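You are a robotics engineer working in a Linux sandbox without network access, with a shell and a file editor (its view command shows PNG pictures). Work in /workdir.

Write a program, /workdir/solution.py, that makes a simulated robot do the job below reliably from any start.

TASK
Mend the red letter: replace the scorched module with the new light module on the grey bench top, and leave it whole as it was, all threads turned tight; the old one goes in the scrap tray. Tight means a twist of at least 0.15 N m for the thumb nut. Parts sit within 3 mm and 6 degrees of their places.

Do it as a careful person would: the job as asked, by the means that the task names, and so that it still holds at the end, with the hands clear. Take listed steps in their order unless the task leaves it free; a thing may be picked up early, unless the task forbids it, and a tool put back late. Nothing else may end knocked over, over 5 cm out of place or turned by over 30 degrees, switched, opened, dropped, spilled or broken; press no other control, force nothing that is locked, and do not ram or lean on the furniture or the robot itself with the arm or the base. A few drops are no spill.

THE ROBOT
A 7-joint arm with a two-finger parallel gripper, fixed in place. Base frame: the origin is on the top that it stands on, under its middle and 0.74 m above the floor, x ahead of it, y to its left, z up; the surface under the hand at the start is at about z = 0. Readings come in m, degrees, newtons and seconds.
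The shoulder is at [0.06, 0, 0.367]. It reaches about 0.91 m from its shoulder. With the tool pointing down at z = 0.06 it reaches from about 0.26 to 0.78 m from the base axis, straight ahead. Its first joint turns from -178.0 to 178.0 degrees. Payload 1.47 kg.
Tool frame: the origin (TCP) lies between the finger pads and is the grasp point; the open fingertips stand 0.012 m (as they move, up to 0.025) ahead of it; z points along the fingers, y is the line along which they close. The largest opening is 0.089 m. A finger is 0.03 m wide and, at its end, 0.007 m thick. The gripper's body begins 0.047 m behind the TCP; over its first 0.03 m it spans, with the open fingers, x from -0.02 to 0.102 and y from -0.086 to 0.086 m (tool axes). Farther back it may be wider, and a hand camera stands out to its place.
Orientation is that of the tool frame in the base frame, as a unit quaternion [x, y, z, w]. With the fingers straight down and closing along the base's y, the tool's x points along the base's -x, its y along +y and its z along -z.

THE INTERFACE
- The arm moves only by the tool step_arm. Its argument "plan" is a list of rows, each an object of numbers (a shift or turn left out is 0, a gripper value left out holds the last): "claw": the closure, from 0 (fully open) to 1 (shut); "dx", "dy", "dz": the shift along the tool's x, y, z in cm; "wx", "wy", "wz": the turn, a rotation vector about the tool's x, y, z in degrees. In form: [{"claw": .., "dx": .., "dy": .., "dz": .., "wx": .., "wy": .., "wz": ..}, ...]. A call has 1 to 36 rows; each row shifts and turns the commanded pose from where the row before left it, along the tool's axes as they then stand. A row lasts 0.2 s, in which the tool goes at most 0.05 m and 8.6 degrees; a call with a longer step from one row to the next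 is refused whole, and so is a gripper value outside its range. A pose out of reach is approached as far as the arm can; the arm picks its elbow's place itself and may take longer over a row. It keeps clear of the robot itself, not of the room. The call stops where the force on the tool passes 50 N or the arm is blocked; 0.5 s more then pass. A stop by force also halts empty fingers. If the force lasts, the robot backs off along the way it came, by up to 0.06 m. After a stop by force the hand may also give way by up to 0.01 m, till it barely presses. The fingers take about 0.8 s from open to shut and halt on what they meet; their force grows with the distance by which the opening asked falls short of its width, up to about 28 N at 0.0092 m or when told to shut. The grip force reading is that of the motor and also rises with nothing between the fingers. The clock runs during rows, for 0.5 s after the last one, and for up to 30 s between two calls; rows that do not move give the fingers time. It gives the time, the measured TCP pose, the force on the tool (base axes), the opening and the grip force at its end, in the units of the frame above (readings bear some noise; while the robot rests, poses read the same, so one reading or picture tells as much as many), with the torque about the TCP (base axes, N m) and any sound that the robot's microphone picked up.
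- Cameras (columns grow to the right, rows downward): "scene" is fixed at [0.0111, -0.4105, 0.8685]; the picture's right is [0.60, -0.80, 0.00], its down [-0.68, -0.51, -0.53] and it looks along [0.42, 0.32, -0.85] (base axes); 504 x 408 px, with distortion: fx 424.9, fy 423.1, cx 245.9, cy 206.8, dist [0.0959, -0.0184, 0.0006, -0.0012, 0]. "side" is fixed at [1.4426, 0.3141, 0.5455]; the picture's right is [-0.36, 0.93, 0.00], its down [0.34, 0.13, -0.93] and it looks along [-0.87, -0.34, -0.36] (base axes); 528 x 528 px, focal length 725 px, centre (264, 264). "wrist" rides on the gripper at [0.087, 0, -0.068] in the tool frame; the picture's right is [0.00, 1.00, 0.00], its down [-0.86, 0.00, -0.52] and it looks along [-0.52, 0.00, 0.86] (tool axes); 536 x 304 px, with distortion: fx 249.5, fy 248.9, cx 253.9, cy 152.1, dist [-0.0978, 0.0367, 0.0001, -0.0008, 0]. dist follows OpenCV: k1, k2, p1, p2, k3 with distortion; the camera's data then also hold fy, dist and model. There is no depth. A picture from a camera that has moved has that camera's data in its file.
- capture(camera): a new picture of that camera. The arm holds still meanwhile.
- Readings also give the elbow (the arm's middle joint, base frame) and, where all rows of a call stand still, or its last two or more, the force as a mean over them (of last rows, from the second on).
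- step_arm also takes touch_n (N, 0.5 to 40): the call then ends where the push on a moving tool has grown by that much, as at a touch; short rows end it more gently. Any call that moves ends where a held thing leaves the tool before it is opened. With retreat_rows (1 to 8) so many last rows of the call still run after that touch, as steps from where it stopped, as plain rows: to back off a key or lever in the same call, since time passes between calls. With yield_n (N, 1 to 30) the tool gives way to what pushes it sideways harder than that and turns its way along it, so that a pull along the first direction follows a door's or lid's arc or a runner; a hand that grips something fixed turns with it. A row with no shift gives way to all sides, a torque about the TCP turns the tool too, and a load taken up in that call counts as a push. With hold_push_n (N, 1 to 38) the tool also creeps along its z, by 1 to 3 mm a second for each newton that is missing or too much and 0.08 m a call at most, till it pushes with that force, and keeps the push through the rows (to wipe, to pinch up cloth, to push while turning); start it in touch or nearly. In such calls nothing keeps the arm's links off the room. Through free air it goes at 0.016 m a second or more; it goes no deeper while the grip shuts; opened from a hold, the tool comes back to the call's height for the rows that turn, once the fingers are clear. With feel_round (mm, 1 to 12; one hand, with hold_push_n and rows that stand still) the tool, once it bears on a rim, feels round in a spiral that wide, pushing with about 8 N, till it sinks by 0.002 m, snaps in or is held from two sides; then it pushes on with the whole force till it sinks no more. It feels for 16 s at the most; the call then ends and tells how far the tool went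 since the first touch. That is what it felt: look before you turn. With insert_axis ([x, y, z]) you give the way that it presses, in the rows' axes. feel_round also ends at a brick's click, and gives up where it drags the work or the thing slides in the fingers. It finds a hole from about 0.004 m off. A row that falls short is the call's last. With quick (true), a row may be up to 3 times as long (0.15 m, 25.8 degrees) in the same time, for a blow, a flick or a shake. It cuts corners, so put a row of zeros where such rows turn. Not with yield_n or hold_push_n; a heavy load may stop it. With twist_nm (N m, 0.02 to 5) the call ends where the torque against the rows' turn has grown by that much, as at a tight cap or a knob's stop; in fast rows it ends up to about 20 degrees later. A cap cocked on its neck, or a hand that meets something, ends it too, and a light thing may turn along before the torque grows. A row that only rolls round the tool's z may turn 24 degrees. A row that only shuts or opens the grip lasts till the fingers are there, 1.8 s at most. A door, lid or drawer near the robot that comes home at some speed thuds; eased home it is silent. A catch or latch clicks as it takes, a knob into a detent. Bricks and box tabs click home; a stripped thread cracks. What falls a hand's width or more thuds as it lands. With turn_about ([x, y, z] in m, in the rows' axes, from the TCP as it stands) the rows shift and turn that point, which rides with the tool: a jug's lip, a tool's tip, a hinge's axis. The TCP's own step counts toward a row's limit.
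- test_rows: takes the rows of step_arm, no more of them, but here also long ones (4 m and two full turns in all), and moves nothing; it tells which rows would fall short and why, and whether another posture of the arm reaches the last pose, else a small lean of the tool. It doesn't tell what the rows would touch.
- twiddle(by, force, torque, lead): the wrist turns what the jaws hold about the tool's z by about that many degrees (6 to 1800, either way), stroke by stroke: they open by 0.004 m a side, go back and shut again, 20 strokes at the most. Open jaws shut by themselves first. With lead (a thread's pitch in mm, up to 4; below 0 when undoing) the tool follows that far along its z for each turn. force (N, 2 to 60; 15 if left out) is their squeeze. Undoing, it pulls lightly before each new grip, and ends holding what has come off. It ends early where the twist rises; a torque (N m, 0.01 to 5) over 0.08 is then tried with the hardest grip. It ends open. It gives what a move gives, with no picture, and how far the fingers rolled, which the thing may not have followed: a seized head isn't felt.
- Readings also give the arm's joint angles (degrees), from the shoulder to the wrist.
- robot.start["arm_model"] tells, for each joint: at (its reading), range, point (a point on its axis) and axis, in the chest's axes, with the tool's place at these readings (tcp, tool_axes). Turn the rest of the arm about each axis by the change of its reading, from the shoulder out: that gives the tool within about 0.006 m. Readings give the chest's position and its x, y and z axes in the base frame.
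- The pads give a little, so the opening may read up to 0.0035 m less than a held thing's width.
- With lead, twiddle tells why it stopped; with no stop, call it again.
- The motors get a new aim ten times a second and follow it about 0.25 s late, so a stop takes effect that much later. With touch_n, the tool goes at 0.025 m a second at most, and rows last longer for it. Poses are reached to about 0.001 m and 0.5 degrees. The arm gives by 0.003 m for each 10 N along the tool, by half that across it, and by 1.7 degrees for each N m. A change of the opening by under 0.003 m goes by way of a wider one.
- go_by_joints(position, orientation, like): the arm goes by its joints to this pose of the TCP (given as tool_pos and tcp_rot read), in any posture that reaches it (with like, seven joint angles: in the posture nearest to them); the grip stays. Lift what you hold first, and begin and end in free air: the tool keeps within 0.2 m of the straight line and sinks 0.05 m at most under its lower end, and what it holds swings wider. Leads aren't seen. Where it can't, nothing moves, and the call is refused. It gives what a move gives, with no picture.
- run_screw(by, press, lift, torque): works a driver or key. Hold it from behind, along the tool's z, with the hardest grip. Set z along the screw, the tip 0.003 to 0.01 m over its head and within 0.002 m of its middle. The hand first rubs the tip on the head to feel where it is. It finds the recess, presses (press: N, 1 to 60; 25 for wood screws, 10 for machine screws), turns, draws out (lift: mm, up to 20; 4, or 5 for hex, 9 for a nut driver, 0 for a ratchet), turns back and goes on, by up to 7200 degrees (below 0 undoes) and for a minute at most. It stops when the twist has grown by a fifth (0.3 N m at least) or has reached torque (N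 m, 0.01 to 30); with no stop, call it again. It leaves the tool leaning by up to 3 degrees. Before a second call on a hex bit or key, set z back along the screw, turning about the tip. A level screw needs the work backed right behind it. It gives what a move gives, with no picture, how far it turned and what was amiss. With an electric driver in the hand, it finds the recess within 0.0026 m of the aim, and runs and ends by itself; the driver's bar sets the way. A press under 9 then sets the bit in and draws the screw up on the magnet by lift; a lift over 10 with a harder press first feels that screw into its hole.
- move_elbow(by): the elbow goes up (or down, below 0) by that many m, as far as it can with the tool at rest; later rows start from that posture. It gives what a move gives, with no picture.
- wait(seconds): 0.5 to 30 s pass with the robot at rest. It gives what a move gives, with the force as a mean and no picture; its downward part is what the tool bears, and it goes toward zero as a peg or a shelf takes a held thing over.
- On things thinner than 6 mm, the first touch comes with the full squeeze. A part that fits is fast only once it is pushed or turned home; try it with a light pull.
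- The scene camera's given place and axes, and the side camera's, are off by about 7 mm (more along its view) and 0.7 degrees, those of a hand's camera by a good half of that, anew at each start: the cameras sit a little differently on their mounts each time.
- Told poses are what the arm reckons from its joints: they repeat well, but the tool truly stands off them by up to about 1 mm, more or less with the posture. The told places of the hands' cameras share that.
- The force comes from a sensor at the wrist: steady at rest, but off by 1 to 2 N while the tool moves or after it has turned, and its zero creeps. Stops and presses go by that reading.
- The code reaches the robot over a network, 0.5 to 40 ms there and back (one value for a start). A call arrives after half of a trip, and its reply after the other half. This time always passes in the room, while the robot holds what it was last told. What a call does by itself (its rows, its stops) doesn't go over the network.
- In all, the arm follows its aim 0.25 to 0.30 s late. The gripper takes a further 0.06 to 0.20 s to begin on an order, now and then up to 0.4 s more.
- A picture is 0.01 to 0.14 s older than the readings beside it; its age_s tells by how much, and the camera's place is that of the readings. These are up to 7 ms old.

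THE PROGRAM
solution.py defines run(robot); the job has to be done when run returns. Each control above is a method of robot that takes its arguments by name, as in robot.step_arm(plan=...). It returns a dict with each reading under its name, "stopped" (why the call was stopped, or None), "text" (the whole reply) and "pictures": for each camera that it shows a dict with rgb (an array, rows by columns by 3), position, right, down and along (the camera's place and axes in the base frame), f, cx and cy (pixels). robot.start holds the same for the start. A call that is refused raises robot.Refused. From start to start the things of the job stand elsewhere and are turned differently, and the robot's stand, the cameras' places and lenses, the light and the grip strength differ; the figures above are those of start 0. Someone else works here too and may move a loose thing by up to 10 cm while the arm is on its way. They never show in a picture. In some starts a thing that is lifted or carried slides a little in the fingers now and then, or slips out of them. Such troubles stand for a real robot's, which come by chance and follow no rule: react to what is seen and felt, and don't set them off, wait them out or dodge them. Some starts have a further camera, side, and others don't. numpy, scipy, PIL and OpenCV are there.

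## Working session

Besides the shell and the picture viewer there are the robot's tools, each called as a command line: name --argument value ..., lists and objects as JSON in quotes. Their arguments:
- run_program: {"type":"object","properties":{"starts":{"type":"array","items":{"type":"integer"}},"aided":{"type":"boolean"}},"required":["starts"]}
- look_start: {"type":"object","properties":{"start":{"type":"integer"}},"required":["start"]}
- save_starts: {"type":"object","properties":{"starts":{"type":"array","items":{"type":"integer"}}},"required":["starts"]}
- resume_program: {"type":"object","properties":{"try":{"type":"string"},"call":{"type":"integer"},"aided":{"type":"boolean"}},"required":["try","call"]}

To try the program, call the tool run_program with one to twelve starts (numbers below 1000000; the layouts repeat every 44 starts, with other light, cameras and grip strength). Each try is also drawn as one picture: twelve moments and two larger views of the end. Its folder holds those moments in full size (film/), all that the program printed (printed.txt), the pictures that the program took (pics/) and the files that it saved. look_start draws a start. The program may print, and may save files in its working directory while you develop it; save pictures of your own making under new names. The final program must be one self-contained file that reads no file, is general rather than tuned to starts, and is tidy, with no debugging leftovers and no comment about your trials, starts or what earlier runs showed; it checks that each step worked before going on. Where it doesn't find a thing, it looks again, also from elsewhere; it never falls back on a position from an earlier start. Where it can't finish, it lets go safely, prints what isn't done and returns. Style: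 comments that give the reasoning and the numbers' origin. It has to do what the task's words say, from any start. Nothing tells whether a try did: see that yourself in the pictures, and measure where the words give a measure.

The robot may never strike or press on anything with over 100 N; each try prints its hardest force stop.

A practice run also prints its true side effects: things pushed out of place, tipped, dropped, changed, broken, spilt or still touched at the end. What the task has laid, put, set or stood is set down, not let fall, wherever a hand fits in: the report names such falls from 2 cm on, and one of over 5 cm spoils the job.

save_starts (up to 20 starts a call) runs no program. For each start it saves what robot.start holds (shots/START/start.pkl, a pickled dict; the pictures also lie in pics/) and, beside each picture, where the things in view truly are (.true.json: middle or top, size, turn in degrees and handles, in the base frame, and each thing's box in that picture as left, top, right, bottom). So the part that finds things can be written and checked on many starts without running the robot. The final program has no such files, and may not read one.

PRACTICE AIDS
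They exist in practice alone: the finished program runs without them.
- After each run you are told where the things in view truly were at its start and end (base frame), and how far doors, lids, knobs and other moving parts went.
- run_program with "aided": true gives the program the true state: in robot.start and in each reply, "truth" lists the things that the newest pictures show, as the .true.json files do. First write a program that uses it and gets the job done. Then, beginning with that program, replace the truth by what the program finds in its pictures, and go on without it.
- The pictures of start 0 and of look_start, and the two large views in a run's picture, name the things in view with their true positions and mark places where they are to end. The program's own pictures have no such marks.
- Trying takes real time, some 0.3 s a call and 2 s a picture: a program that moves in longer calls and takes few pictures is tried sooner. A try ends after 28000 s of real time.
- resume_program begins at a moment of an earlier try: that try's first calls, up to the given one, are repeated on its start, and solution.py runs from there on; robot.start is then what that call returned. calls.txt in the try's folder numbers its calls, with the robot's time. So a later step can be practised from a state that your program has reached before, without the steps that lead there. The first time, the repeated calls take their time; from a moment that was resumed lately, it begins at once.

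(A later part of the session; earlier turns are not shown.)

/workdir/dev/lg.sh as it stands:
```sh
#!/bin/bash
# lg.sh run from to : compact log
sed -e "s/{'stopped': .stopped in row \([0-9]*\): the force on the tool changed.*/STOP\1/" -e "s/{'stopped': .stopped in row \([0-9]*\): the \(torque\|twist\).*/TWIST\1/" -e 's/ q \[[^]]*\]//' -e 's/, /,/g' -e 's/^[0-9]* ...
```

```bash
cd /workdir && dev/lg.sh 022_start41 322 360 150 | grep -v "look_round\|   fit\|search" | tail -48
```

```text
>> find_loose thumb nut(304.4 -395.3 81.5 y0.1 t0.2)
#328 step n=1 t598 (304.1 -394.9 124.9 y60.3 t0.2) F [0.21,0.01,0.39] T [0.0,0.01,0.0] g88.8/0 
>> poses_of_small thumb nut(304.4 -395.3 81.5 y0.1 t0.2)
   plan_rows n12 cost 0.04 worst 0.00 opt 0 0.2s
#329 step n=6 t600 (311.4 -366.3 199.5 y76.6 t0.2) F [-0.48,0.15,0.33] T [0.01,-0.04,0.0] g88.8/0 
   plan_rows n12 cost 0.13 worst 0.00 opt 0 0.1s
#331 step n=15 t604 (333.5 -401.5 199.7 y-13.2 t0.1) F [0.04,-0.02,0.14] T [-0.01,0.02,0.01] g88.8/0 
   plan_rows n12 cost 0.13 worst 0.00 opt 0 0.1s
#333 step n=15 t608 (297.6 -424.7 199.6 y-103.2 t0.3) F [-0.47,0.02,0.39] T [-0.03,-0.08,0.0] g88.8/0 
   plan_rows n12 cost 0.13 worst 0.00 opt 0 0.2s
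#335 step n=15 t612 (275.5 -388.8 199.8 y166.7 t0.2) F [-0.98,-0.05,0.5] T [0.01,-0.09,-0.02] g88.8/0 
   blobs yellowness [ 444. -360.   27.] [ 321. -366.   62.] [ 460. -309.   -3.]
   fallen 4 [ 444. -360.   27.] (431.3 -358.4 24.3 y-1.3 t0.0) tilt 0 share 0.08
   fallen 4 [ 321. -366.   62.] (320.6 -365.4 65.2 y18.1 t0.0) tilt 180 share 0.89
   fallen 4 [ 460. -309.   -3.] (461.4 -328.3 -1.3 y27.1 t0.0) tilt 0 share 0.30
   plan_rows n12 cost 0.04 worst 0.00 opt 0 0.1s
#337 step n=6 t615 (271.0 -357.0 104.6 y170.6 t0.1) F [-0.72,-0.6,0.3] T [0.12,-0.09,-0.01] g88.8/0 
   plan_rows n12 cost 0.13 worst 0.00 opt 0 0.1s
#339 step n=15 t618 (314.5 -415.0 105.0 y-99.5 t0.3) F [-0.24,0.07,0.15] T [-0.02,-0.04,0.0] g88.8/0 
   plan_rows n12 cost 0.13 worst 0.00 opt 0 0.1s
#341 step n=15 t622 (369.9 -372.9 104.6 y-9.4 t0.3) F [0.07,-0.21,0.14] T [0.04,-0.03,0.01] g88.8/0 
   plan_rows n12 cost 0.13 worst 0.00 opt 0 0.3s
#343 step n=15 t626 (329.1 -316.8 105.2 y80.7 t0.2) F [-0.3,-0.05,0.37] T [-0.02,0.01,0.0] g88.8/0 
   fallen 8 [ 321. -366.   62.] (320.9 -365.4 64.9 y9.9 t0.0) tilt 180 share 0.87
   FOUND thumb nut (320.9 -365.4 64.9 y9.9 t0.0) tilt 180 mid [ 320.9  -365.36   57.91]
   T thumb nut [0.321,-0.366,0.057] -155.0 180 [0.05,0.064]
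   T thumb nut [0.192,-0.339,0.017] 91.0 0 [0.01,0.024]
>> fetch thumb nut(320.9 -365.4 64.9 y9.9 t0.0)
>> pick thumb nut(320.9 -365.4 64.9 y9.9 t0.0)
>> grasp thumb nut(320.9 -365.4 64.9 y9.9 t0.0)
#345 step n=1 t628 (329.1 -316.8 105.2 y80.7 t0.2) F [-0.06,0.18,0.28] T [-0.04,0.0,0.01] g36.9/0 
   plan_rows n144 cost 9.47 worst 0.00 opt 41 1.2s
#346 step n=9 t632 (324.9 -388.2 116.0 y99.8 t27.9) F [-0.65,-0.16,0.92] T [-0.05,-0.05,-0.01] g36.9/0 
#347 step n=3 t633 (324.5 -385.6 110.6 y99.8 t27.9) F [-0.18,0.23,0.8] T [-0.14,-0.02,0.01] g36.9/0 
#348 step touch_n=4 n=9 t635 (321.8 -369.6 79.5 y100.0 t28.2) F [0.0,-0.4,-0.6] T [0.1,0.01,0.0] g36.9/0 
>> shut_on
#349 step n=1 t636 (321.8 -369.6 79.4 y100.0 t28.2) F [0.21,-0.35,-0.36] T [0.09,0.04,0.02] g22.0/28 
#350 step n=1 t637 (321.8 -369.6 79.4 y100.0 t28.2) F [0.13,-0.22,-0.34] T [0.07,0.03,0.02] g22.0/28 
#351 step n=11 t640 (324.5 -387.3 114.7 y100.0 t28.2) F [0.01,0.05,-0.81] T [0.01,0.0,0.0] g22.0/28 
>> put_aside thumb nut(323.6 -383.1 100.2 y9.9 t0.0)
>> set_down
>> set_down
PRINT Stopped,because there is no free place for the thumb nut. Not done: screw the first thumb nut tight; screw the second thumb nut tight; check the
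>> let_go
#352 step touch_n=3 n=24 t642 (325.3 -387.9 81.4 y100.0 t28.2) F [0.0,-0.2,1.0] T [0.0,0.02,0.0] g22.0/28 STOP10
#353 step n=1 t643 (325.8 -387.5 81.3 y100.1 t28.2) F [1.32,0.18,0.32] T [0.05,-0.04,-0.01] g36.0/0 
#354 step n=5 t645 (328.1 -406.4 116.9 y100.0 t28.2) F [0.05,-0.14,0.14] T [0.04,-0.01,-0.01] g36.4/0 
END
```

```bash
cd /workdir && grep ">> \(fit_new\|put_back\|scrap\|take_off\|screw\|tighten\|put_aside\|insert\|unscrew\)\|DROP\|FOUND\|left the tool\|UNSEEN\|   T thumb\|short\|REFUSED" runs/022_start72/log.txt | cut -c1-140 | tail -60
```

```text
290 >> unscrew thumb nut(200.4 -39.5 50.0 y179.8 t0.0)
688 >> take_off_shell
729 >> put_aside red shell(253.1 -113.7 49.6 y-179.7 t0.2)
736 PRINT DROP 2 red shell [0.46 0.16 0.1 ]
759    FOUND red shell (454.8 95.2 -0.0 y-121.8 t0.0) tilt 0 mid [454.77  95.18  20.  ]
771 >> put_aside red shell(454.3 95.6 39.4 y-121.8 t0.0)
785 >> take_off_plate
821 >> scrap_old_module
852 REFUSED go_by_joints it found no way there; nothing moved [  -2.   25.  -12.  112.  -83.    2. -106.] [ 0.69 -0.1   0.23]
857 #290 go_b  t553 (623.9 -20.1 170.6 y82.9 t0.5) F [3.7, -1.1, 2.8] T [0.19, 0.56, -0.01] g0.0/23 q [-3, 29, 1, 105, -1, 46, -84] {'stoppe
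1419    FOUND scorched module (700.0 -126.8 10.8 y128.6 t1.7) tilt 178 mid [ 699.94 -126.99    5.34]
1486    FOUND scorched module (630.6 -33.0 14.2 y118.0 t1.5) tilt 179 mid [630.5  -33.06   8.75]
1486 >> fit_new_module
1533 >> put_aside light module(-17.6 -213.8 29.8 y92.2 t0.0)
1591 >> insert
1604 >> put_back_plate
1642 REFUSED go_by_joints it found no way there; nothing moved [-59.  32.  69. 131.  96. -44.  98.] [ 0.51 -0.11  0.19]
1654 >> insert
1673 >> put_back_shell
1704 >> insert
1723 >> put_back_nut thumb nut(228.4 -214.3 10.0 y0.1 t0.0)
1766 >> insert
1803 >> screw_down
2042 >> tighten
2062 >> put_back_nut thumb nut(186.8 -137.9 10.0 y-135.1 t0.0)
2093 >> put_aside thumb nut(198.0 -134.3 48.0 y-135.1 t0.0)
2165 >> insert
2168 #721 step touch_n=4 n=5 t1484 (199.5 -40.5 100.7 y59.6 t0.0) F [0.2, 0.0, -0.4] T [-0.02, 0.02, 0.02] g22.8/28 q [65, 25, -104, 174, -1
2171 >> unscrew thumb nut(199.1 -40.3 72.7 y90.0 t0.1)
2176    confirm thumb nut (199.1 -40.3 72.7 y90.0 t0.0) -> (199.1 -40.3 72.7 y90.0 t0.0) share 0.09 UNSEEN
2239    FOUND thumb nut (198.7 -39.1 55.0 y5.5 t0.0) tilt 0 mid [198.67 -39.12  62.01]
2239    T thumb nut [0.302, -0.195, 0.057] -125.0 0 [0.05, 0.064]
2239    T thumb nut [0.2, -0.039, 0.063] -169.0 0 [0.056, 0.07]
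2239 >> unscrew thumb nut(198.7 -39.1 55.0 y5.5 t0.0)
2362 >> insert
2365 #782 step touch_n=4 n=5 t1611 (197.0 -39.7 109.2 y61.3 t0.0) F [-0.1, 0.1, -0.3] T [0.0, -0.02, 0.0] g22.4/28 q [78, 14, -111, 169, -14
2368 >> unscrew thumb nut(197.0 -39.7 81.3 y91.3 t0.0)
2377    confirm thumb nut (197.0 -39.7 81.3 y91.3 t0.0) -> (197.0 -39.7 81.3 y91.3 t0.0) share 0.31 UNSEEN
2447    FOUND thumb nut (196.7 -39.4 54.9 y7.1 t0.0) tilt 0 mid [196.71 -39.41  61.94]
2447    T thumb nut [0.305, -0.192, 0.057] -123.0 0 [0.05, 0.064]
2447    T thumb nut [0.198, -0.039, 0.063] 42.0 0 [0.056, 0.07]
2447 >> unscrew thumb nut(196.7 -39.4 54.9 y7.1 t0.0)
2567 #853 step n=7 t1757 (196.7 -40.0 108.2 y58.6 t0.0) F [-0.4, 0.0, -0.6] T [0.0, -0.08, 0.0] g22.4/28 q [76, 15, -111, 170, -137, -21, 45
2586 >> insert
2589 #859 step touch_n=4 n=4 t1769 (197.0 -40.4 110.1 y62.3 t0.1) F [-0.1, 0.1, -0.3] T [-0.02, -0.02, 0.0] g22.0/28 q [70, 28, -108, 174, -
2592 >> unscrew thumb nut(196.6 -40.1 76.9 y92.3 t0.1)
2596    confirm thumb nut (196.6 -40.1 76.9 y92.3 t0.0) -> (196.6 -40.1 76.9 y92.3 t0.0) share 0.22 UNSEEN
2672    FOUND thumb nut (196.0 -38.6 54.8 y-2.1 t0.0) tilt 0 mid [196.02 -38.63  61.84]
2672    T thumb nut [0.305, -0.19, 0.057] -123.0 0 [0.05, 0.064]
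2672    T thumb nut [0.197, -0.038, 0.063] 137.0 0 [0.056, 0.07]
2672 >> unscrew thumb nut(196.0 -38.6 54.8 y-2.1 t0.0)
2801 #928 step n=8 t1916 (196.6 -38.8 107.8 y55.5 t0.3) F [-0.4, 0.0, -0.5] T [0.0, -0.07, 0.01] g22.4/28 q [76, 14, -110, 169, -139, -20, 5
2818 >> insert
2821 #934 step touch_n=4 n=6 t1929 (197.8 -39.2 109.9 y62.3 t0.0) F [-0.1, 0.0, -0.4] T [0.02, 0.0, -0.01] g22.4/28 q [70, 28, -108, 174, -1
2823 >> unscrew thumb nut(197.8 -39.2 82.0 y92.3 t0.0)
2827    confirm thumb nut (197.8 -39.2 82.0 y92.3 t0.0) -> (197.8 -39.2 82.0 y92.3 t0.0) share 0.31 UNSEEN
2884    FOUND thumb nut (219.0 -58.9 65.0 y6.2 t0.0) tilt 180 mid [219.01 -58.9   58.01]
2884    T thumb nut [0.305, -0.189, 0.057] -122.0 0 [0.05, 0.064]
2884    T thumb nut [0.22, -0.059, 0.057] 169.0 180 [0.05, 0.064]
2899 >> put_aside thumb nut(237.8 -57.1 100.3 y6.1 t0.1)
```

```bash
cd /workdir && wc -l src/*.py && cat src/h_hand.py
```

```text
   103 src/a_head.py
   194 src/b_parts.py
   165 src/c_view.py
   213 src/d_search.py
   163 src/e_body.py
    68 src/e_room.py
   264 src/f_arm.py
   305 src/g_eyes.py
   274 src/h_hand.py
   300 src/i_job.py
  2049 total
# ---------------------------------------------------------------- grips

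# The tool's pose in a part's frame, the width held, the cost of choosing it, and the roll to be made there.
Grip = namedtuple("Grip", "pose width cost sweep", defaults=(0, 0))
# The fingers come down this much wider than what they are to hold.
LEEWAY = 0.014
# The look before a grip is taken from this far back, where the fingers don't hide the thing.
HOVER = 0.04
# Leans about the closing line. Leaning towards the camera (above 0), the camera soon meets the bench.
LEANS = (-50, -40, -28, -16, 0, 16, 28)
# Between flat fingers a thing can slide along the tool's x and z, and turn about its y. For a small thing,
# one picture can't tell these apart, so what is seen is put down to the slide that its weight makes.
IN_FINGERS, DOWN_FINGERS = (0.01, 0.0005, 0.005, 0.5, 10, 0.5), (1e-6, 0.0005, 0.005, 1e-4, 1e-4, 0.5)


def upright_grip(x, y, tips, yaw, width, cost=0.0, sweep=0):
    """A grip from above, with the fingertips that high over the part's underside."""
    return Grip(down(x, y, tips + tip_reach(width), yaw), width, cost, sweep)


def ell_grips(tips, width, cost=0):
    """Across the stem, beside the centre of mass; best with the camera over the foot, where it sees corners."""
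    return [upright_grip(-0.048, -0.023 + along, tips, yaw, width, cost + more + 100 * along)
            for yaw, more in ((270, 0), (90, 3)) for along in (0, 0.03, 0.06)]


def strokes(sweeps):
    """The rolls at which a stroke on a nut may begin, with its length and the cost of a short one."""
    return [(roll, sweep, 360 / sweep - 2) for roll in range(0, 360, 30) for sweep in sweeps]


# The cradles' brackets stand 4 mm high under the fingertips. The plate is so thin that it is held
# safely only with the tips well past it, which they can't be when it lies flat on the bench.
NUT_TIPS = 0.003
GRIPS = {THUMB_NUT: [upright_grip(0, 0, NUT_TIPS, yaw, NUT_WIDTH) for yaw in range(0, 360, 30)],
         RED_SHELL: ell_grips(0.012, SHELL_WIDTH),
         REFLECTOR: ell_grips(-0.008, PLATE_WIDTH) + ell_grips(-0.0003, PLATE_WIDTH, 8),
         SCORCHED_MODULE: [upright_grip(0, 0, 0.0053, yaw, MODULE_WIDTH) for yaw in (0, 180)],
         LIGHT_MODULE: [upright_grip(0, 0, 0.0048, yaw, MODULE_WIDTH) for yaw in (0, 180)]}


def leaning_grips(thing, to_right):
    """Grips for a small thing that lies tipped over, or where the hand can't get straight above it.

    If it is to be righted, those cost least from which another lean brings it nearest to upright.
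    """
    pose, grips = thing.pose, []
    corners, middle = apply(pose, thing.part.corners), apply(pose, thing.part.middle)
    # The fingers lie flat on it at quarter turns from its most level axis.
    axis = pose[:3, 2] if abs(pose[2, 2]) < 0.5 else pose[:3, 0]
    for yaw in range(0, 360, 15):
        for lean in LEANS[1:]:
            # The tips pass its middle by 3.5 mm. Leaning, they hold it as near to their lower corner,
            # 0.015 off their axis, as keeps that corner off the ground.
            ground = (np.ptp(corners[:, 2]) / 2 - 0.0035 * np.cos(np.radians(lean))) / np.sin(np.radians(lean or 1))
            tool = (down(*middle, np.degrees(np.arctan2(axis[1], axis[0])) + yaw) @ turn(y=lean)
                    @ shift(np.sign(lean) * np.clip(0.015 - abs(ground), 0, 0.009), 0, 0.0035 - tip_reach(MODULE_WIDTH)))
            left = min(tilt_of(down(0, 0, 0, 0) @ turn(y=other) @ inv(tool) @ pose) for other in LEANS)
            cost = abs(lean) / 40 + (yaw % 90 > 0) + to_right * max(left - 15, 0) / 10
            grips.append(Grip(inv(pose) @ tool, np.ptp(corners @ tool[:3, 1]), cost))
    return grips


def hand_probes(gap):
    """Balls that must stay clear of the things: fine ones over the fingertips, coarse ones for the rest."""
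    x, y, z = np.meshgrid(np.linspace(-0.015, 0.015, 7), np.outer((-1, 1), gap / 2 + np.array([0, 0.004, 0.008])),
                          tip_reach(gap) - np.array([0, 0.008, 0.016, 0.03]))
    return np.vstack([np.column_stack([x.ravel(), y.ravel(), z.ravel(), 0 * z.ravel()]), hand_balls(gap)[6:]])


def visit(end, back, sweep):
    """The tool's poses when it comes from back to end, rolls by sweep and leaves again."""
    # The posture creeps over many strokes, so there must be room for a tenth more.
    rolled = [end @ turn(z=part * sweep) for part in (0.55, 1.1)] if sweep else []
    return [back, end, *rolled, drawn_back([end, *rolled][-1], TRAVEL_HEIGHT)]


# ---------------------------------------------------------------- picking and placing

class Hand:
    """Picks things up and sets them down. The seat of a held thing is its pose in the tool's frame."""

    def __init__(self, arm, eyes, scene):
        self.arm, self.eyes, self.scene = arm, eyes, scene
        self.thing = None

    def clearance(self, tool, thing, gap):
        """How far the hand is there from all but that thing."""
        probes = hand_probes(gap)
        return (self.scene.distance(apply(tool, probes[:, :3]), thing) - probes[:, 3]).min()

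    def grasp(self, thing, grips, limit=TOO_TIGHT):
        """Shut the fingers on the thing with the best of the grips. Gives that grip, or None if it missed."""
        # The tips may just graze what the thing lies on.
        grips = [grip for grip in grips if self.clearance(thing.pose @ grip.pose, thing, grip.width + LEEWAY) > -0.0012]
        if not grips:
            raise OutOfReach(f"the fingers have no room beside the {thing.part.name}")
        self.arm.open_to(min(grip.width for grip in grips) + LEEWAY)
        ends = [thing.pose @ grip.pose for grip in grips]
        grip = grips[self.arm.go([(visit(end, end @ shift(z=-HOVER), grip.sweep), grip.cost)
                                  for end, grip in zip(ends, grips)], limit)]
        self.arm.open_to(grip.width + LEEWAY)
        # It may have been moved while the arm was on its way.
        if not thing.upright or self.eyes.still_there(self.arm.look(), thing):
            end = thing.pose @ grip.pose
            self.arm.move_exactly(end @ shift(z=0.005 - HOVER))
            if not self.arm.feel(end, 4, 0.004) or norm(change(self.arm.pose, end)[0]) < 0.0025:
                # A module gripped askew may turn between the fingers until it lies flat on them.
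                if self.shut_on(MODULE_HEIGHT if thing.part.small else grip.width, grip.width):
                    return grip
                self.arm.open_to(grip.width + LEEWAY)
            self.arm.move(end @ shift(z=-HOVER))
        self.eyes.find_again(thing)
        return None

    def shut_on(self, least, most):
        """Shut the fingers; tells whether they hold something of such a width, given that the pads yield.

        The tips go forward as they shut, so they aren't shut fully over a thing that they have missed.
        """
        for gap in (least - 0.007, 0):
            self.arm.run_rows([opening(gap)])
            if not least - 0.004 < self.arm.gap < most + 0.004:
                return False
        return True

    def take_over(self, thing):
        self.thing = thing
        thing.hand_to(self.arm)
        if not thing.part.small:
            middles = lifted(np.vstack([np.array(CRADLES)[:, :2], STUDS]), thing.part.height / 2)
            self.arm.load = np.column_stack([apply(thing.seat, middles), [SHELL_WIDTH / 2] * len(middles)])

    def pick(self, thing, grips, limit=TOO_TIGHT):
        """Grasp the thing and lift it; tells whether that worked."""
        grip = self.grasp(thing, grips, limit)
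        if grip is None:
            return False
        way_back = -HOVER * (thing.pose @ grip.pose)[:3, 2]
        # See how it lies in the shut fingers, while it still rests at its known height.
        if thing.upright:
            pose, share = fit([self.arm.look()], thing.part.shape, thing.pose, LEVEL, 4 if thing.part.small else 8)
            if share > AGREES:
                thing.pose = pose
        self.take_over(thing)
        # Slowly, since shell and plate ride up their studs.
        self.arm.move(changed(self.arm.pose, way_back), step=0.005)
        return True

    def check_hold(self):
        """See that the thing is still held, and how it lies now. Gives the picture."""
        thing = self.thing
        if self.arm.gap < MODULE_HEIGHT - 0.004:
            raise Lost(f"the {thing.part.name} slipped out of the fingers")
        view, tool = self.arm.look(), self.arm.pose
        slack = DOWN_FINGERS if thing.part.small else IN_FINGERS

        def slid(x, z, tip):
            guess = tool @ shift(x, 0, z + 0.02) @ turn(y=tip) @ shift(z=-0.02) @ thing.seat
            return fit([view], thing.part.shape, guess, slack, 8 if tip else 4, axes=tool[:3, :3])

        pose, share = best(slid(0, z, 0) for z in (0, 0.003, 0.006, 0.009))
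        for z in np.arange(0, SAG, 0.005):
            if share < 0.85 and not thing.part.small:
                pose, share = best([(pose, share), *(slid(x, z, tip) for x in (-0.005, 0, 0.005)
                                                     for tip in (-12, -6, -2, 2, 6, 12))])
        # A small part's slide is measured no better than 1.2 mm.
        if share > AGREES and (not thing.part.small or change(thing.pose, pose)[0] @ tool[:3, 2] > 0.0012):
            thing.pose = pose
        return view

    def tool_for(self, pose):
        """The tool's pose that brings the held thing to this one."""
        return pose @ inv(self.thing.seat)

    def height_over(self, pose):
        """How high the gripped spot of the held thing still is over where it belongs."""
        return self.arm.pose[2, 3] - self.tool_for(pose)[2, 3]

    def bring(self, base, places, above):
        """Carry the held thing that far above the best of the places on the base.

        Gives that place, or None if the base has been moved meanwhile.
        """
        ends = [self.tool_for(Thing(None, base, place.seat).pose) for place in places]
        place = places[self.arm.go([(visit(end, raised(end, above), place.sweep), place.cost)
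                                    for end, place in zip(ends, places)])]
        view = self.check_hold()
        return place if base is None or self.eyes.still_there(view, base) else None

    def set_down(self, base, places):
        """Set the held thing down by touch, on another place if something is in the way; tells whether it was."""
        while places:
            place = self.bring(base, places, HOVER)
            if place is None:
                break
            pose = Thing(None, base, place.seat).pose
            # Where the fingertips reach under the thing, they land first.
            sooner = max(0, -self.clearance(self.tool_for(pose), self.thing, self.arm.gap))
            end = raised(self.tool_for(pose), sooner)
            self.arm.move(raised(end, 0.03))
            if not self.arm.feel(raised(end, 0.005), 3, 0.004):
                self.arm.feel(raised(self.arm.pose, -0.012), 2, 0.001)
            if self.height_over(pose) < sooner + 0.008:
                self.release(base, pose)
                return True
            self.arm.move(raised(end, HOVER))
            places = [other for other in places if apart(other.seat, place.seat) > self.thing.part.radius]
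        return False

    def insert(self, seat, mouth, home):
        """Lower the held thing into a seat on the letter whose mouth is that high over it; tells whether it is in.

        The play is no wider than the arm's steps. So where the thing lands on a rim it is rubbed
        round, and failing that lifted and tried a little to the side. Under the height home it is in.
        """
        def height():
            return self.height_over(letter.pose @ seat)

        def over_mouth():
            return raised(self.tool_for(letter.pose @ seat), clear)

        letter, clear = self.scene.letter, mouth + 0.003
        self.arm.move(at_least(over_mouth(), self.arm.pose[2, 3]))
        if self.arm.feel(over_mouth(), 4, 0.004) and height() > clear + 0.004:
            return False
        for offset in [(0, 0), (0, 0), *circle(0, 0, 0.002, 5)]:
            self.arm.move_exactly(shift(*offset) @ over_mouth())
            stalled = np.inf
            while height() < stalled - 0.001:
                self.arm.feel(raised(self.arm.pose, -height() - 0.002), 2, 0.001 if mouth < 0.01 else 0.002)
                stalled = height()
                if stalled < home:
                    return True
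                self.arm.rub()
            # It may be in all the same, if it has slid down the fingers.
            self.check_hold()
            if height() < home:
                return True
            self.arm.move(raised(self.arm.pose, clear - height()), step=0.005)
            self.eyes.confirm(self.check_hold(), letter)
        return False

    def forget(self):
        """The held thing is on its own from here."""
        if self.thing is not None:
            self.thing.hand_to(None)
        self.thing, self.arm.load = None, np.zeros((0, 4))

    def release(self, base, pose):
        """Let go of the thing at that pose on the base, back off, and see that it lies there."""
        thing = self.thing
        self.forget()
        thing.base, thing.pose = base, pose
        self.back_off()
        view = self.arm.look()
        if base is not None:
            self.eyes.confirm(view, base)
        if not (thing.upright and self.eyes.confirm(view, thing)):
            self.eyes.find_loose(thing)
            thing.hand_to(base)

    def back_off(self):
        self.arm.open_to(self.arm.gap + LEEWAY)
        self.arm.move(self.arm.pose @ shift(z=-HOVER), step=0.015)

    def let_go(self):
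        """Give up safely: lower what is held until it rests on something, and leave it there."""
        if self.thing is not None:
            self.arm.feel(at_height(self.arm.pose, 0.02), 3, 0.004)
        self.forget()
        self.back_off()
```

```bash
cd /workdir && cat src/i_job.py
```

```text
# ---------------------------------------------------------------- the job

# The nut is bored out over its first 3 mm, so it rides on the stud's end at this height.
# From there it takes 6 turns of 1 mm pitch to reach the shell.
NUT_LEAD_IN, PITCH = 0.003, 0.001
NUT_FREE = STUD_TOP - NUT_LEAD_IN
THREAD = 360 * (NUT_FREE - SHELL_TOP) / PITCH
# 0.15 N m is asked, and the reading may be off by 0.03. A weak grip may slip before the first figure.
TWISTS = (0.24, 0.21, 0.18)
# Free places on the plaque, clear of the fingers that grip shell and plate.
NUT_RESTS = ((0.065, 0.085), (0.065, 0.025), (0.025, 0.060), (0.025, 0.100))
# The plate is parked across the crook of the shell, where the fingertips have room to pass it.
# Its centre of mass then lies 0.02 within its supports.
ACROSS_SHELL = flat(-0.0114, -0.0466, SHELL_HEIGHT, -165)
# The task allows 3 mm and 6 degrees; a little is kept back for the error of measuring.
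SEAT_SHIFT, SEAT_TURN = 0.0026, 5
ATTEMPTS = 6


def roll_rows(angle, per_row=ROW_ROLL):
    count = max(1, int(np.ceil(abs(angle) / per_row)))
    return [{"wz": float(angle / count)} for _ in range(count)]


class Job:
    def __init__(self, robot):
        self.scene = Scene()
        self.arm = Arm(robot, self.scene.room)
        self.eyes = Eyes(self.arm, self.scene)
        self.hand = Hand(self.arm, self.eyes, self.scene)
        self.letter, self.cradle = self.scene.letter, None
        self.sweeps = (180, 120, 60)

    def steps(self):
        scene = self.scene
        return [("find the letter", self.eyes.survey),
                ("take off the first thumb nut", partial(self.take_off_nut, scene.nuts[0])),
                ("take off the second thumb nut", partial(self.take_off_nut, scene.nuts[1])),
                ("take off the shell", self.take_off_shell),
                ("take off the reflector plate", self.take_off_plate),
                ("put the scorched module in the scrap tray", self.scrap_old_module),
                ("fit the new module", self.fit_new_module),
                ("put back the reflector plate", self.put_back_plate),
                ("put back the shell", self.put_back_shell),
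                ("screw the first thumb nut tight", partial(self.put_back_nut, scene.nuts[0], STUDS[0])),
                ("screw the second thumb nut tight", partial(self.put_back_nut, scene.nuts[1], STUDS[1])),
                ("check the finished letter", self.check_letter)]

    # ------------------------------------------------------------ moving a thing, whatever befalls it

    def transfer(self, thing, base, put):
        """Pick the thing up and call put, until that tells that it lies on the base as it should."""
        for _ in range(ATTEMPTS):
            try:
                if self.fetch(thing) and put():
                    return
                if self.hand.thing is thing:
                    # Either it or the base isn't where it is thought to be: begin afresh with an empty hand.
                    self.put_aside(thing)
                    self.eyes.find_again(base)
            except Lost:
                self.hand.forget()
                self.arm.move(drawn_back(self.arm.pose, TRAVEL_HEIGHT + 0.02))
                self.eyes.find_loose(thing)
            except OutOfReach:
                if not self.on_stud(thing):
                    raise
                # The arm has less room than foreseen: leave the nut on its stud, and go on with shorter strokes.
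                self.sweeps = self.sweeps[1:] or self.sweeps
                self.hand.forget()
                thing.hand_to(self.letter)
                self.hand.back_off()
        raise Trouble(f"the {thing.part.name} couldn't be brought to its place")

    def fetch(self, thing):
        """Get the thing into the hand, upright and in its proper grip; tells whether that worked."""
        for _ in range(ATTEMPTS):
            if self.on_stud(thing):
                if self.unscrew(thing):
                    return True
                continue
            try:
                if tilt_of(thing.pose) < (2 if thing.part.small else 30):
                    if self.hand.pick(thing, GRIPS[thing.part], TOO_TIGHT / 2 if thing.part.small else TOO_TIGHT):
                        return True
                    continue
            except OutOfReach:
                pass
            if not thing.part.small:
                raise Trouble(f"the {thing.part.name} lies where it can't be gripped")
            scrap = thing.part is SCORCHED_MODULE
            if self.hand.pick(thing, leaning_grips(thing, not scrap)):
                if scrap:
                    return True
                self.put_aside(thing)
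        return False

    def put_aside(self, thing):
        """Set the held thing on the bare bench, with room for the fingers beside it; tells whether it is upright."""
        for margin in (0.07, 0.03) if thing.part.small else (0.04, 0.022):
            if self.hand.set_down(None, self.places_aside(thing, margin)):
                return thing.upright
        raise Trouble(f"there is no free place for the {thing.part.name}")

    def places_aside(self, thing, margin):
        outline, yaws = thing.part.shape.points, range(-180, 180, 30)
        if thing.part is RED_SHELL:
            outline = np.vstack([outline, apply(ACROSS_SHELL, PLATE.points)])
        if not thing.part.small:
            return self.scene.free_places(thing, outline, yaws, margin)
        # A small thing is set down as upright as the hand can lean; it topples the rest of the way.
        held = min((down(0, 0, 0, 0) @ turn(y=lean) @ thing.seat for lean in LEANS), key=tilt_of)
        places = [Place(spot.seat @ turn(z=yaw) @ self.resting(thing, held), spot.cost)
                  for spot in self.scene.free_places(thing, outline, [0], margin)[:6] for yaw in yaws]
        # The fingers' lower corner may land first, but the thing mustn't be let fall far.
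        return [place for place in places if self.hand.clearance(self.hand.tool_for(place.seat), thing, 0.05) > -0.015]

    @staticmethod
    def resting(thing, pose):
        """The same attitude, with the thing's middle over the origin and its lowest corner on the ground."""
        return shift(*-apply(pose, thing.part.middle)[:2], -apply(pose, thing.part.corners)[:, 2].min()) @ pose

    def seat(self, thing, seats, above, mouth):
        """Put the held thing into one of its seats on the letter; tells whether it then sits right."""
        place = self.hand.bring(self.letter, [Place(seat) for seat in seats], above)
        if place is None or not self.hand.insert(place.seat, mouth, 0.002):
            return False
        self.hand.release(self.letter, self.letter.pose @ place.seat)
        step, rotation = change(thing.seat, place.seat)
        return norm(step) < SEAT_SHIFT and norm(rotation) < SEAT_TURN

    # ------------------------------------------------------------ the thumb nuts

    def on_stud(self, thing):
        seat = inv(self.letter.pose) @ thing.pose
        return (thing.part is THUMB_NUT and tilt_of(seat) < 45 and seat[2, 3] > SHELL_TOP - 0.003
                and min(apart(seat, shift(*stud)) for stud in STUDS) < 0.004)

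    def new_grip(self, angle, lower=0.0):
        """Let go of the nut, roll back by that angle and grip it again."""
        rows = roll_rows(angle)
        rows[0]["dz"] = float(100 * lower)
        self.arm.roll([opening(NUT_WIDTH + 0.008), *rows, opening(0)])
        if self.arm.gap < NUT_WIDTH - 0.005:
            raise Lost("the thumb nut fell off its stud")

    def unscrew(self, nut):
        """Turn a nut off its stud and hold it just above; tells whether it could be gripped.

        The first stroke is a half one: gripped anew across it, the nut is centred both ways.
        """
        nut.pose = flat(*nut.pose[:3, 3], yaw_of(nut.pose))
        grip = self.hand.grasp(nut, [upright_grip(0, 0, NUT_TIPS, roll, NUT_WIDTH, cost, -sweep)
                                     for roll, sweep, cost in strokes(self.sweeps)])
        if grip is None:
            return False
        angle, to_go = grip.sweep / 2, 360 * (NUT_FREE - nut.pose[2, 3]) / PITCH
        while to_go > -1.2 * THREAD:
            # The hand rises after the nut, never before it, so that it presses the loose plaque down.
            rise = PITCH * np.clip(to_go, 0, -angle) / 360
            self.arm.roll([*roll_rows(angle), {"dz": float(-100 * rise)}])
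            nut.pose, to_go = raised(nut.pose, rise), to_go + angle
            if to_go < -120:
                # The letter weighs more than this pull.
                low = self.arm.pose
                if not self.arm.feel(raised(low, 0.006), 3, 0.001):
                    nut.pose = self.arm.pose @ inv(grip.pose)
                    self.hand.take_over(nut)
                    return True
                self.arm.move(low)
            self.new_grip(-angle)
            angle = grip.sweep
        raise Trouble("the thumb nut doesn't come off")

    def screw_down(self, sweep):
        """Turn the held nut down its stud; tells whether it went all the way."""
        angle, turned, early_stops = sweep / 2, 0, 0
        slid = self.hand.thing.seat[2, 3] - GRIPS[THUMB_NUT][0].pose[2, 3]
        while turned < 2 * THREAD and early_stops < 2:
            sink, first = PITCH * np.clip(THREAD - turned, 0, angle) / 360, yaw_of(self.arm.pose)
            # A stop comes late, so the last turn is made slowly.
            rows = [{"dz": float(100 * sink)}, *roll_rows(angle, ROW_ROLL if turned < THREAD - 400 else 10)]
            stopped = self.arm.roll(rows, twist_nm=0.1)
            if stopped:
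                angle = wrap(first - yaw_of(self.arm.pose) - 90) + 90
            self.new_grip(-angle, slid * (slid > 0.001))
            angle, turned, slid = sweep, turned + angle, 0
            if stopped and turned > THREAD - 540:
                return True
            # Stiff so early, it is cocked on the thread and must not be forced.
            early_stops = early_stops + 1 if stopped else 0
        return False

    def tighten(self, sweep):
        angle = min(sweep, 105)
        for twist in TWISTS:
            if self.arm.roll(roll_rows(angle, 3), twist_nm=twist):
                return
            self.new_grip(-angle)
        raise Trouble("the fingers slip on the thumb nut before it is tight")

    def take_off_nut(self, nut):
        def put():
            rests = [flat(x, y, PLAQUE_TOP, yaw) for x, y in NUT_RESTS for yaw in range(0, 360, 45)]
            free = [Place(rest) for rest in rests if all(
                apart(self.letter.pose @ rest, other.pose) > 0.05 for other in self.scene.nuts if other is not nut)]
            return self.hand.set_down(self.letter, free) and nut.upright

        self.eyes.sight_letter()
        self.transfer(nut, self.letter, put)

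    def put_back_nut(self, nut, stud):
        def put():
            place = self.hand.bring(self.letter, [Place(flat(*stud, NUT_FREE, roll), cost, sweep)
                                                  for roll, sweep, cost in strokes(self.sweeps)], 0.025)
            if place is None or not self.hand.insert(place.seat, NUT_LEAD_IN, NUT_LEAD_IN / 2):
                return False
            down_home = self.screw_down(place.sweep)
            if down_home:
                self.tighten(place.sweep)
            seat = shift(*stud, SHELL_TOP if down_home else NUT_FREE)
            self.hand.release(self.letter, self.letter.pose @ seat)
            return down_home and norm(change(nut.seat, seat)[0]) < SEAT_SHIFT

        self.eyes.sight_letter()
        self.transfer(nut, self.letter, put)

    # ------------------------------------------------------------ shell, plate and modules

    def take_off_shell(self):
        self.eyes.take_overview()
        self.eyes.sight_letter()
        self.eyes.map_bench()
        self.transfer(self.scene.shell, None, partial(self.put_aside, self.scene.shell))

    def take_off_plate(self):
        plate, shell = self.scene.plate, self.scene.shell
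        self.eyes.sight_letter()
        self.transfer(plate, shell, lambda: self.hand.set_down(shell, [Place(ACROSS_SHELL)]) and plate.upright)

    def find_scorched(self):
        view = self.eyes.sight_letter()
        top = lifted(np.vstack([oblong(0.03, 0.014), oblong(0.012, 0.014)]), MODULE_HEIGHT)
        shades = [np.median(view.colours(view.project(apply(module.pose, top)))) for module in self.scene.modules]
        if min(shades) > 0.6 * np.median(shades):
            raise Trouble("no module looks scorched")
        old = self.scene.modules[np.argmin(shades)]
        old.part, self.cradle = SCORCHED_MODULE, old.seat
        return old

    def scrap_old_module(self):
        def put():
            lying = self.resting(old, old.pose)
            places = [Place(flat(0, 0, TRAY_FLOOR, yaw) @ lying) for yaw in range(0, 360, 30)]
            return self.hand.set_down(tray, places) and apart(old.pose, tray.pose) < (TRAY_WIDTH - MODULE_LENGTH) / 2

        tray = self.scene.tray
        self.eyes.find_on_bench(tray)
        old = self.find_scorched()
        self.transfer(old, tray, put)

    def fit_new_module(self):
        module, seats = self.scene.new_module, [self.cradle, self.cradle @ turn(z=180)]
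        self.eyes.find_on_bench(module)
        self.transfer(module, self.letter, partial(self.seat, module, seats, 0.025, CRADLE_TOP - BOARD_TOP))

    def put_back_plate(self):
        plate, mouth = self.scene.plate, STUD_TOP - PLATE_SEAT
        self.eyes.sight_letter()
        self.transfer(plate, self.letter, partial(self.seat, plate, [shift(z=PLATE_SEAT)], mouth + SAG, mouth))

    def put_back_shell(self):
        # The studs meet the holes in its top when it is 0.014 over the plaque.
        shell, above = self.scene.shell, STUD_TOP - PLAQUE_TOP + SAG
        self.eyes.sight_letter()
        self.transfer(shell, self.letter, partial(self.seat, shell, [shift(z=PLAQUE_TOP)], above, 0.014))

    def check_letter(self):
        view, shell = self.eyes.sight_letter(), self.scene.shell
        if not self.eyes.confirm(view, shell) or apart(shell.pose, self.letter.pose) > 0.003:
            raise Trouble("the shell isn't seen in its place")
        tops = apply(self.letter.pose, lifted(STUDS, SHELL_TOP + NUT_HEIGHT))
        if any(yellowness(view.colours(view.project(top[None])))[0] < 0.3 for top in tops[view.shows(tops)]):
            raise Trouble("a thumb nut isn't seen on its stud")


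def run(robot):
    job = Job(robot)
    steps = job.steps()
    for done, (_, step) in enumerate(steps):
        try:
            step()
        except (Trouble, robot.Refused) as trouble:
            print(f"Stopped, because {trouble}. Not done: {'; '.join(name for name, _ in steps[done:])}.")
            try:
                job.hand.let_go()
            except (Trouble, robot.Refused) as further:
                print(f"The hand couldn't be drawn back, because {further}.")
            return
    print("The letter is mended.")
```

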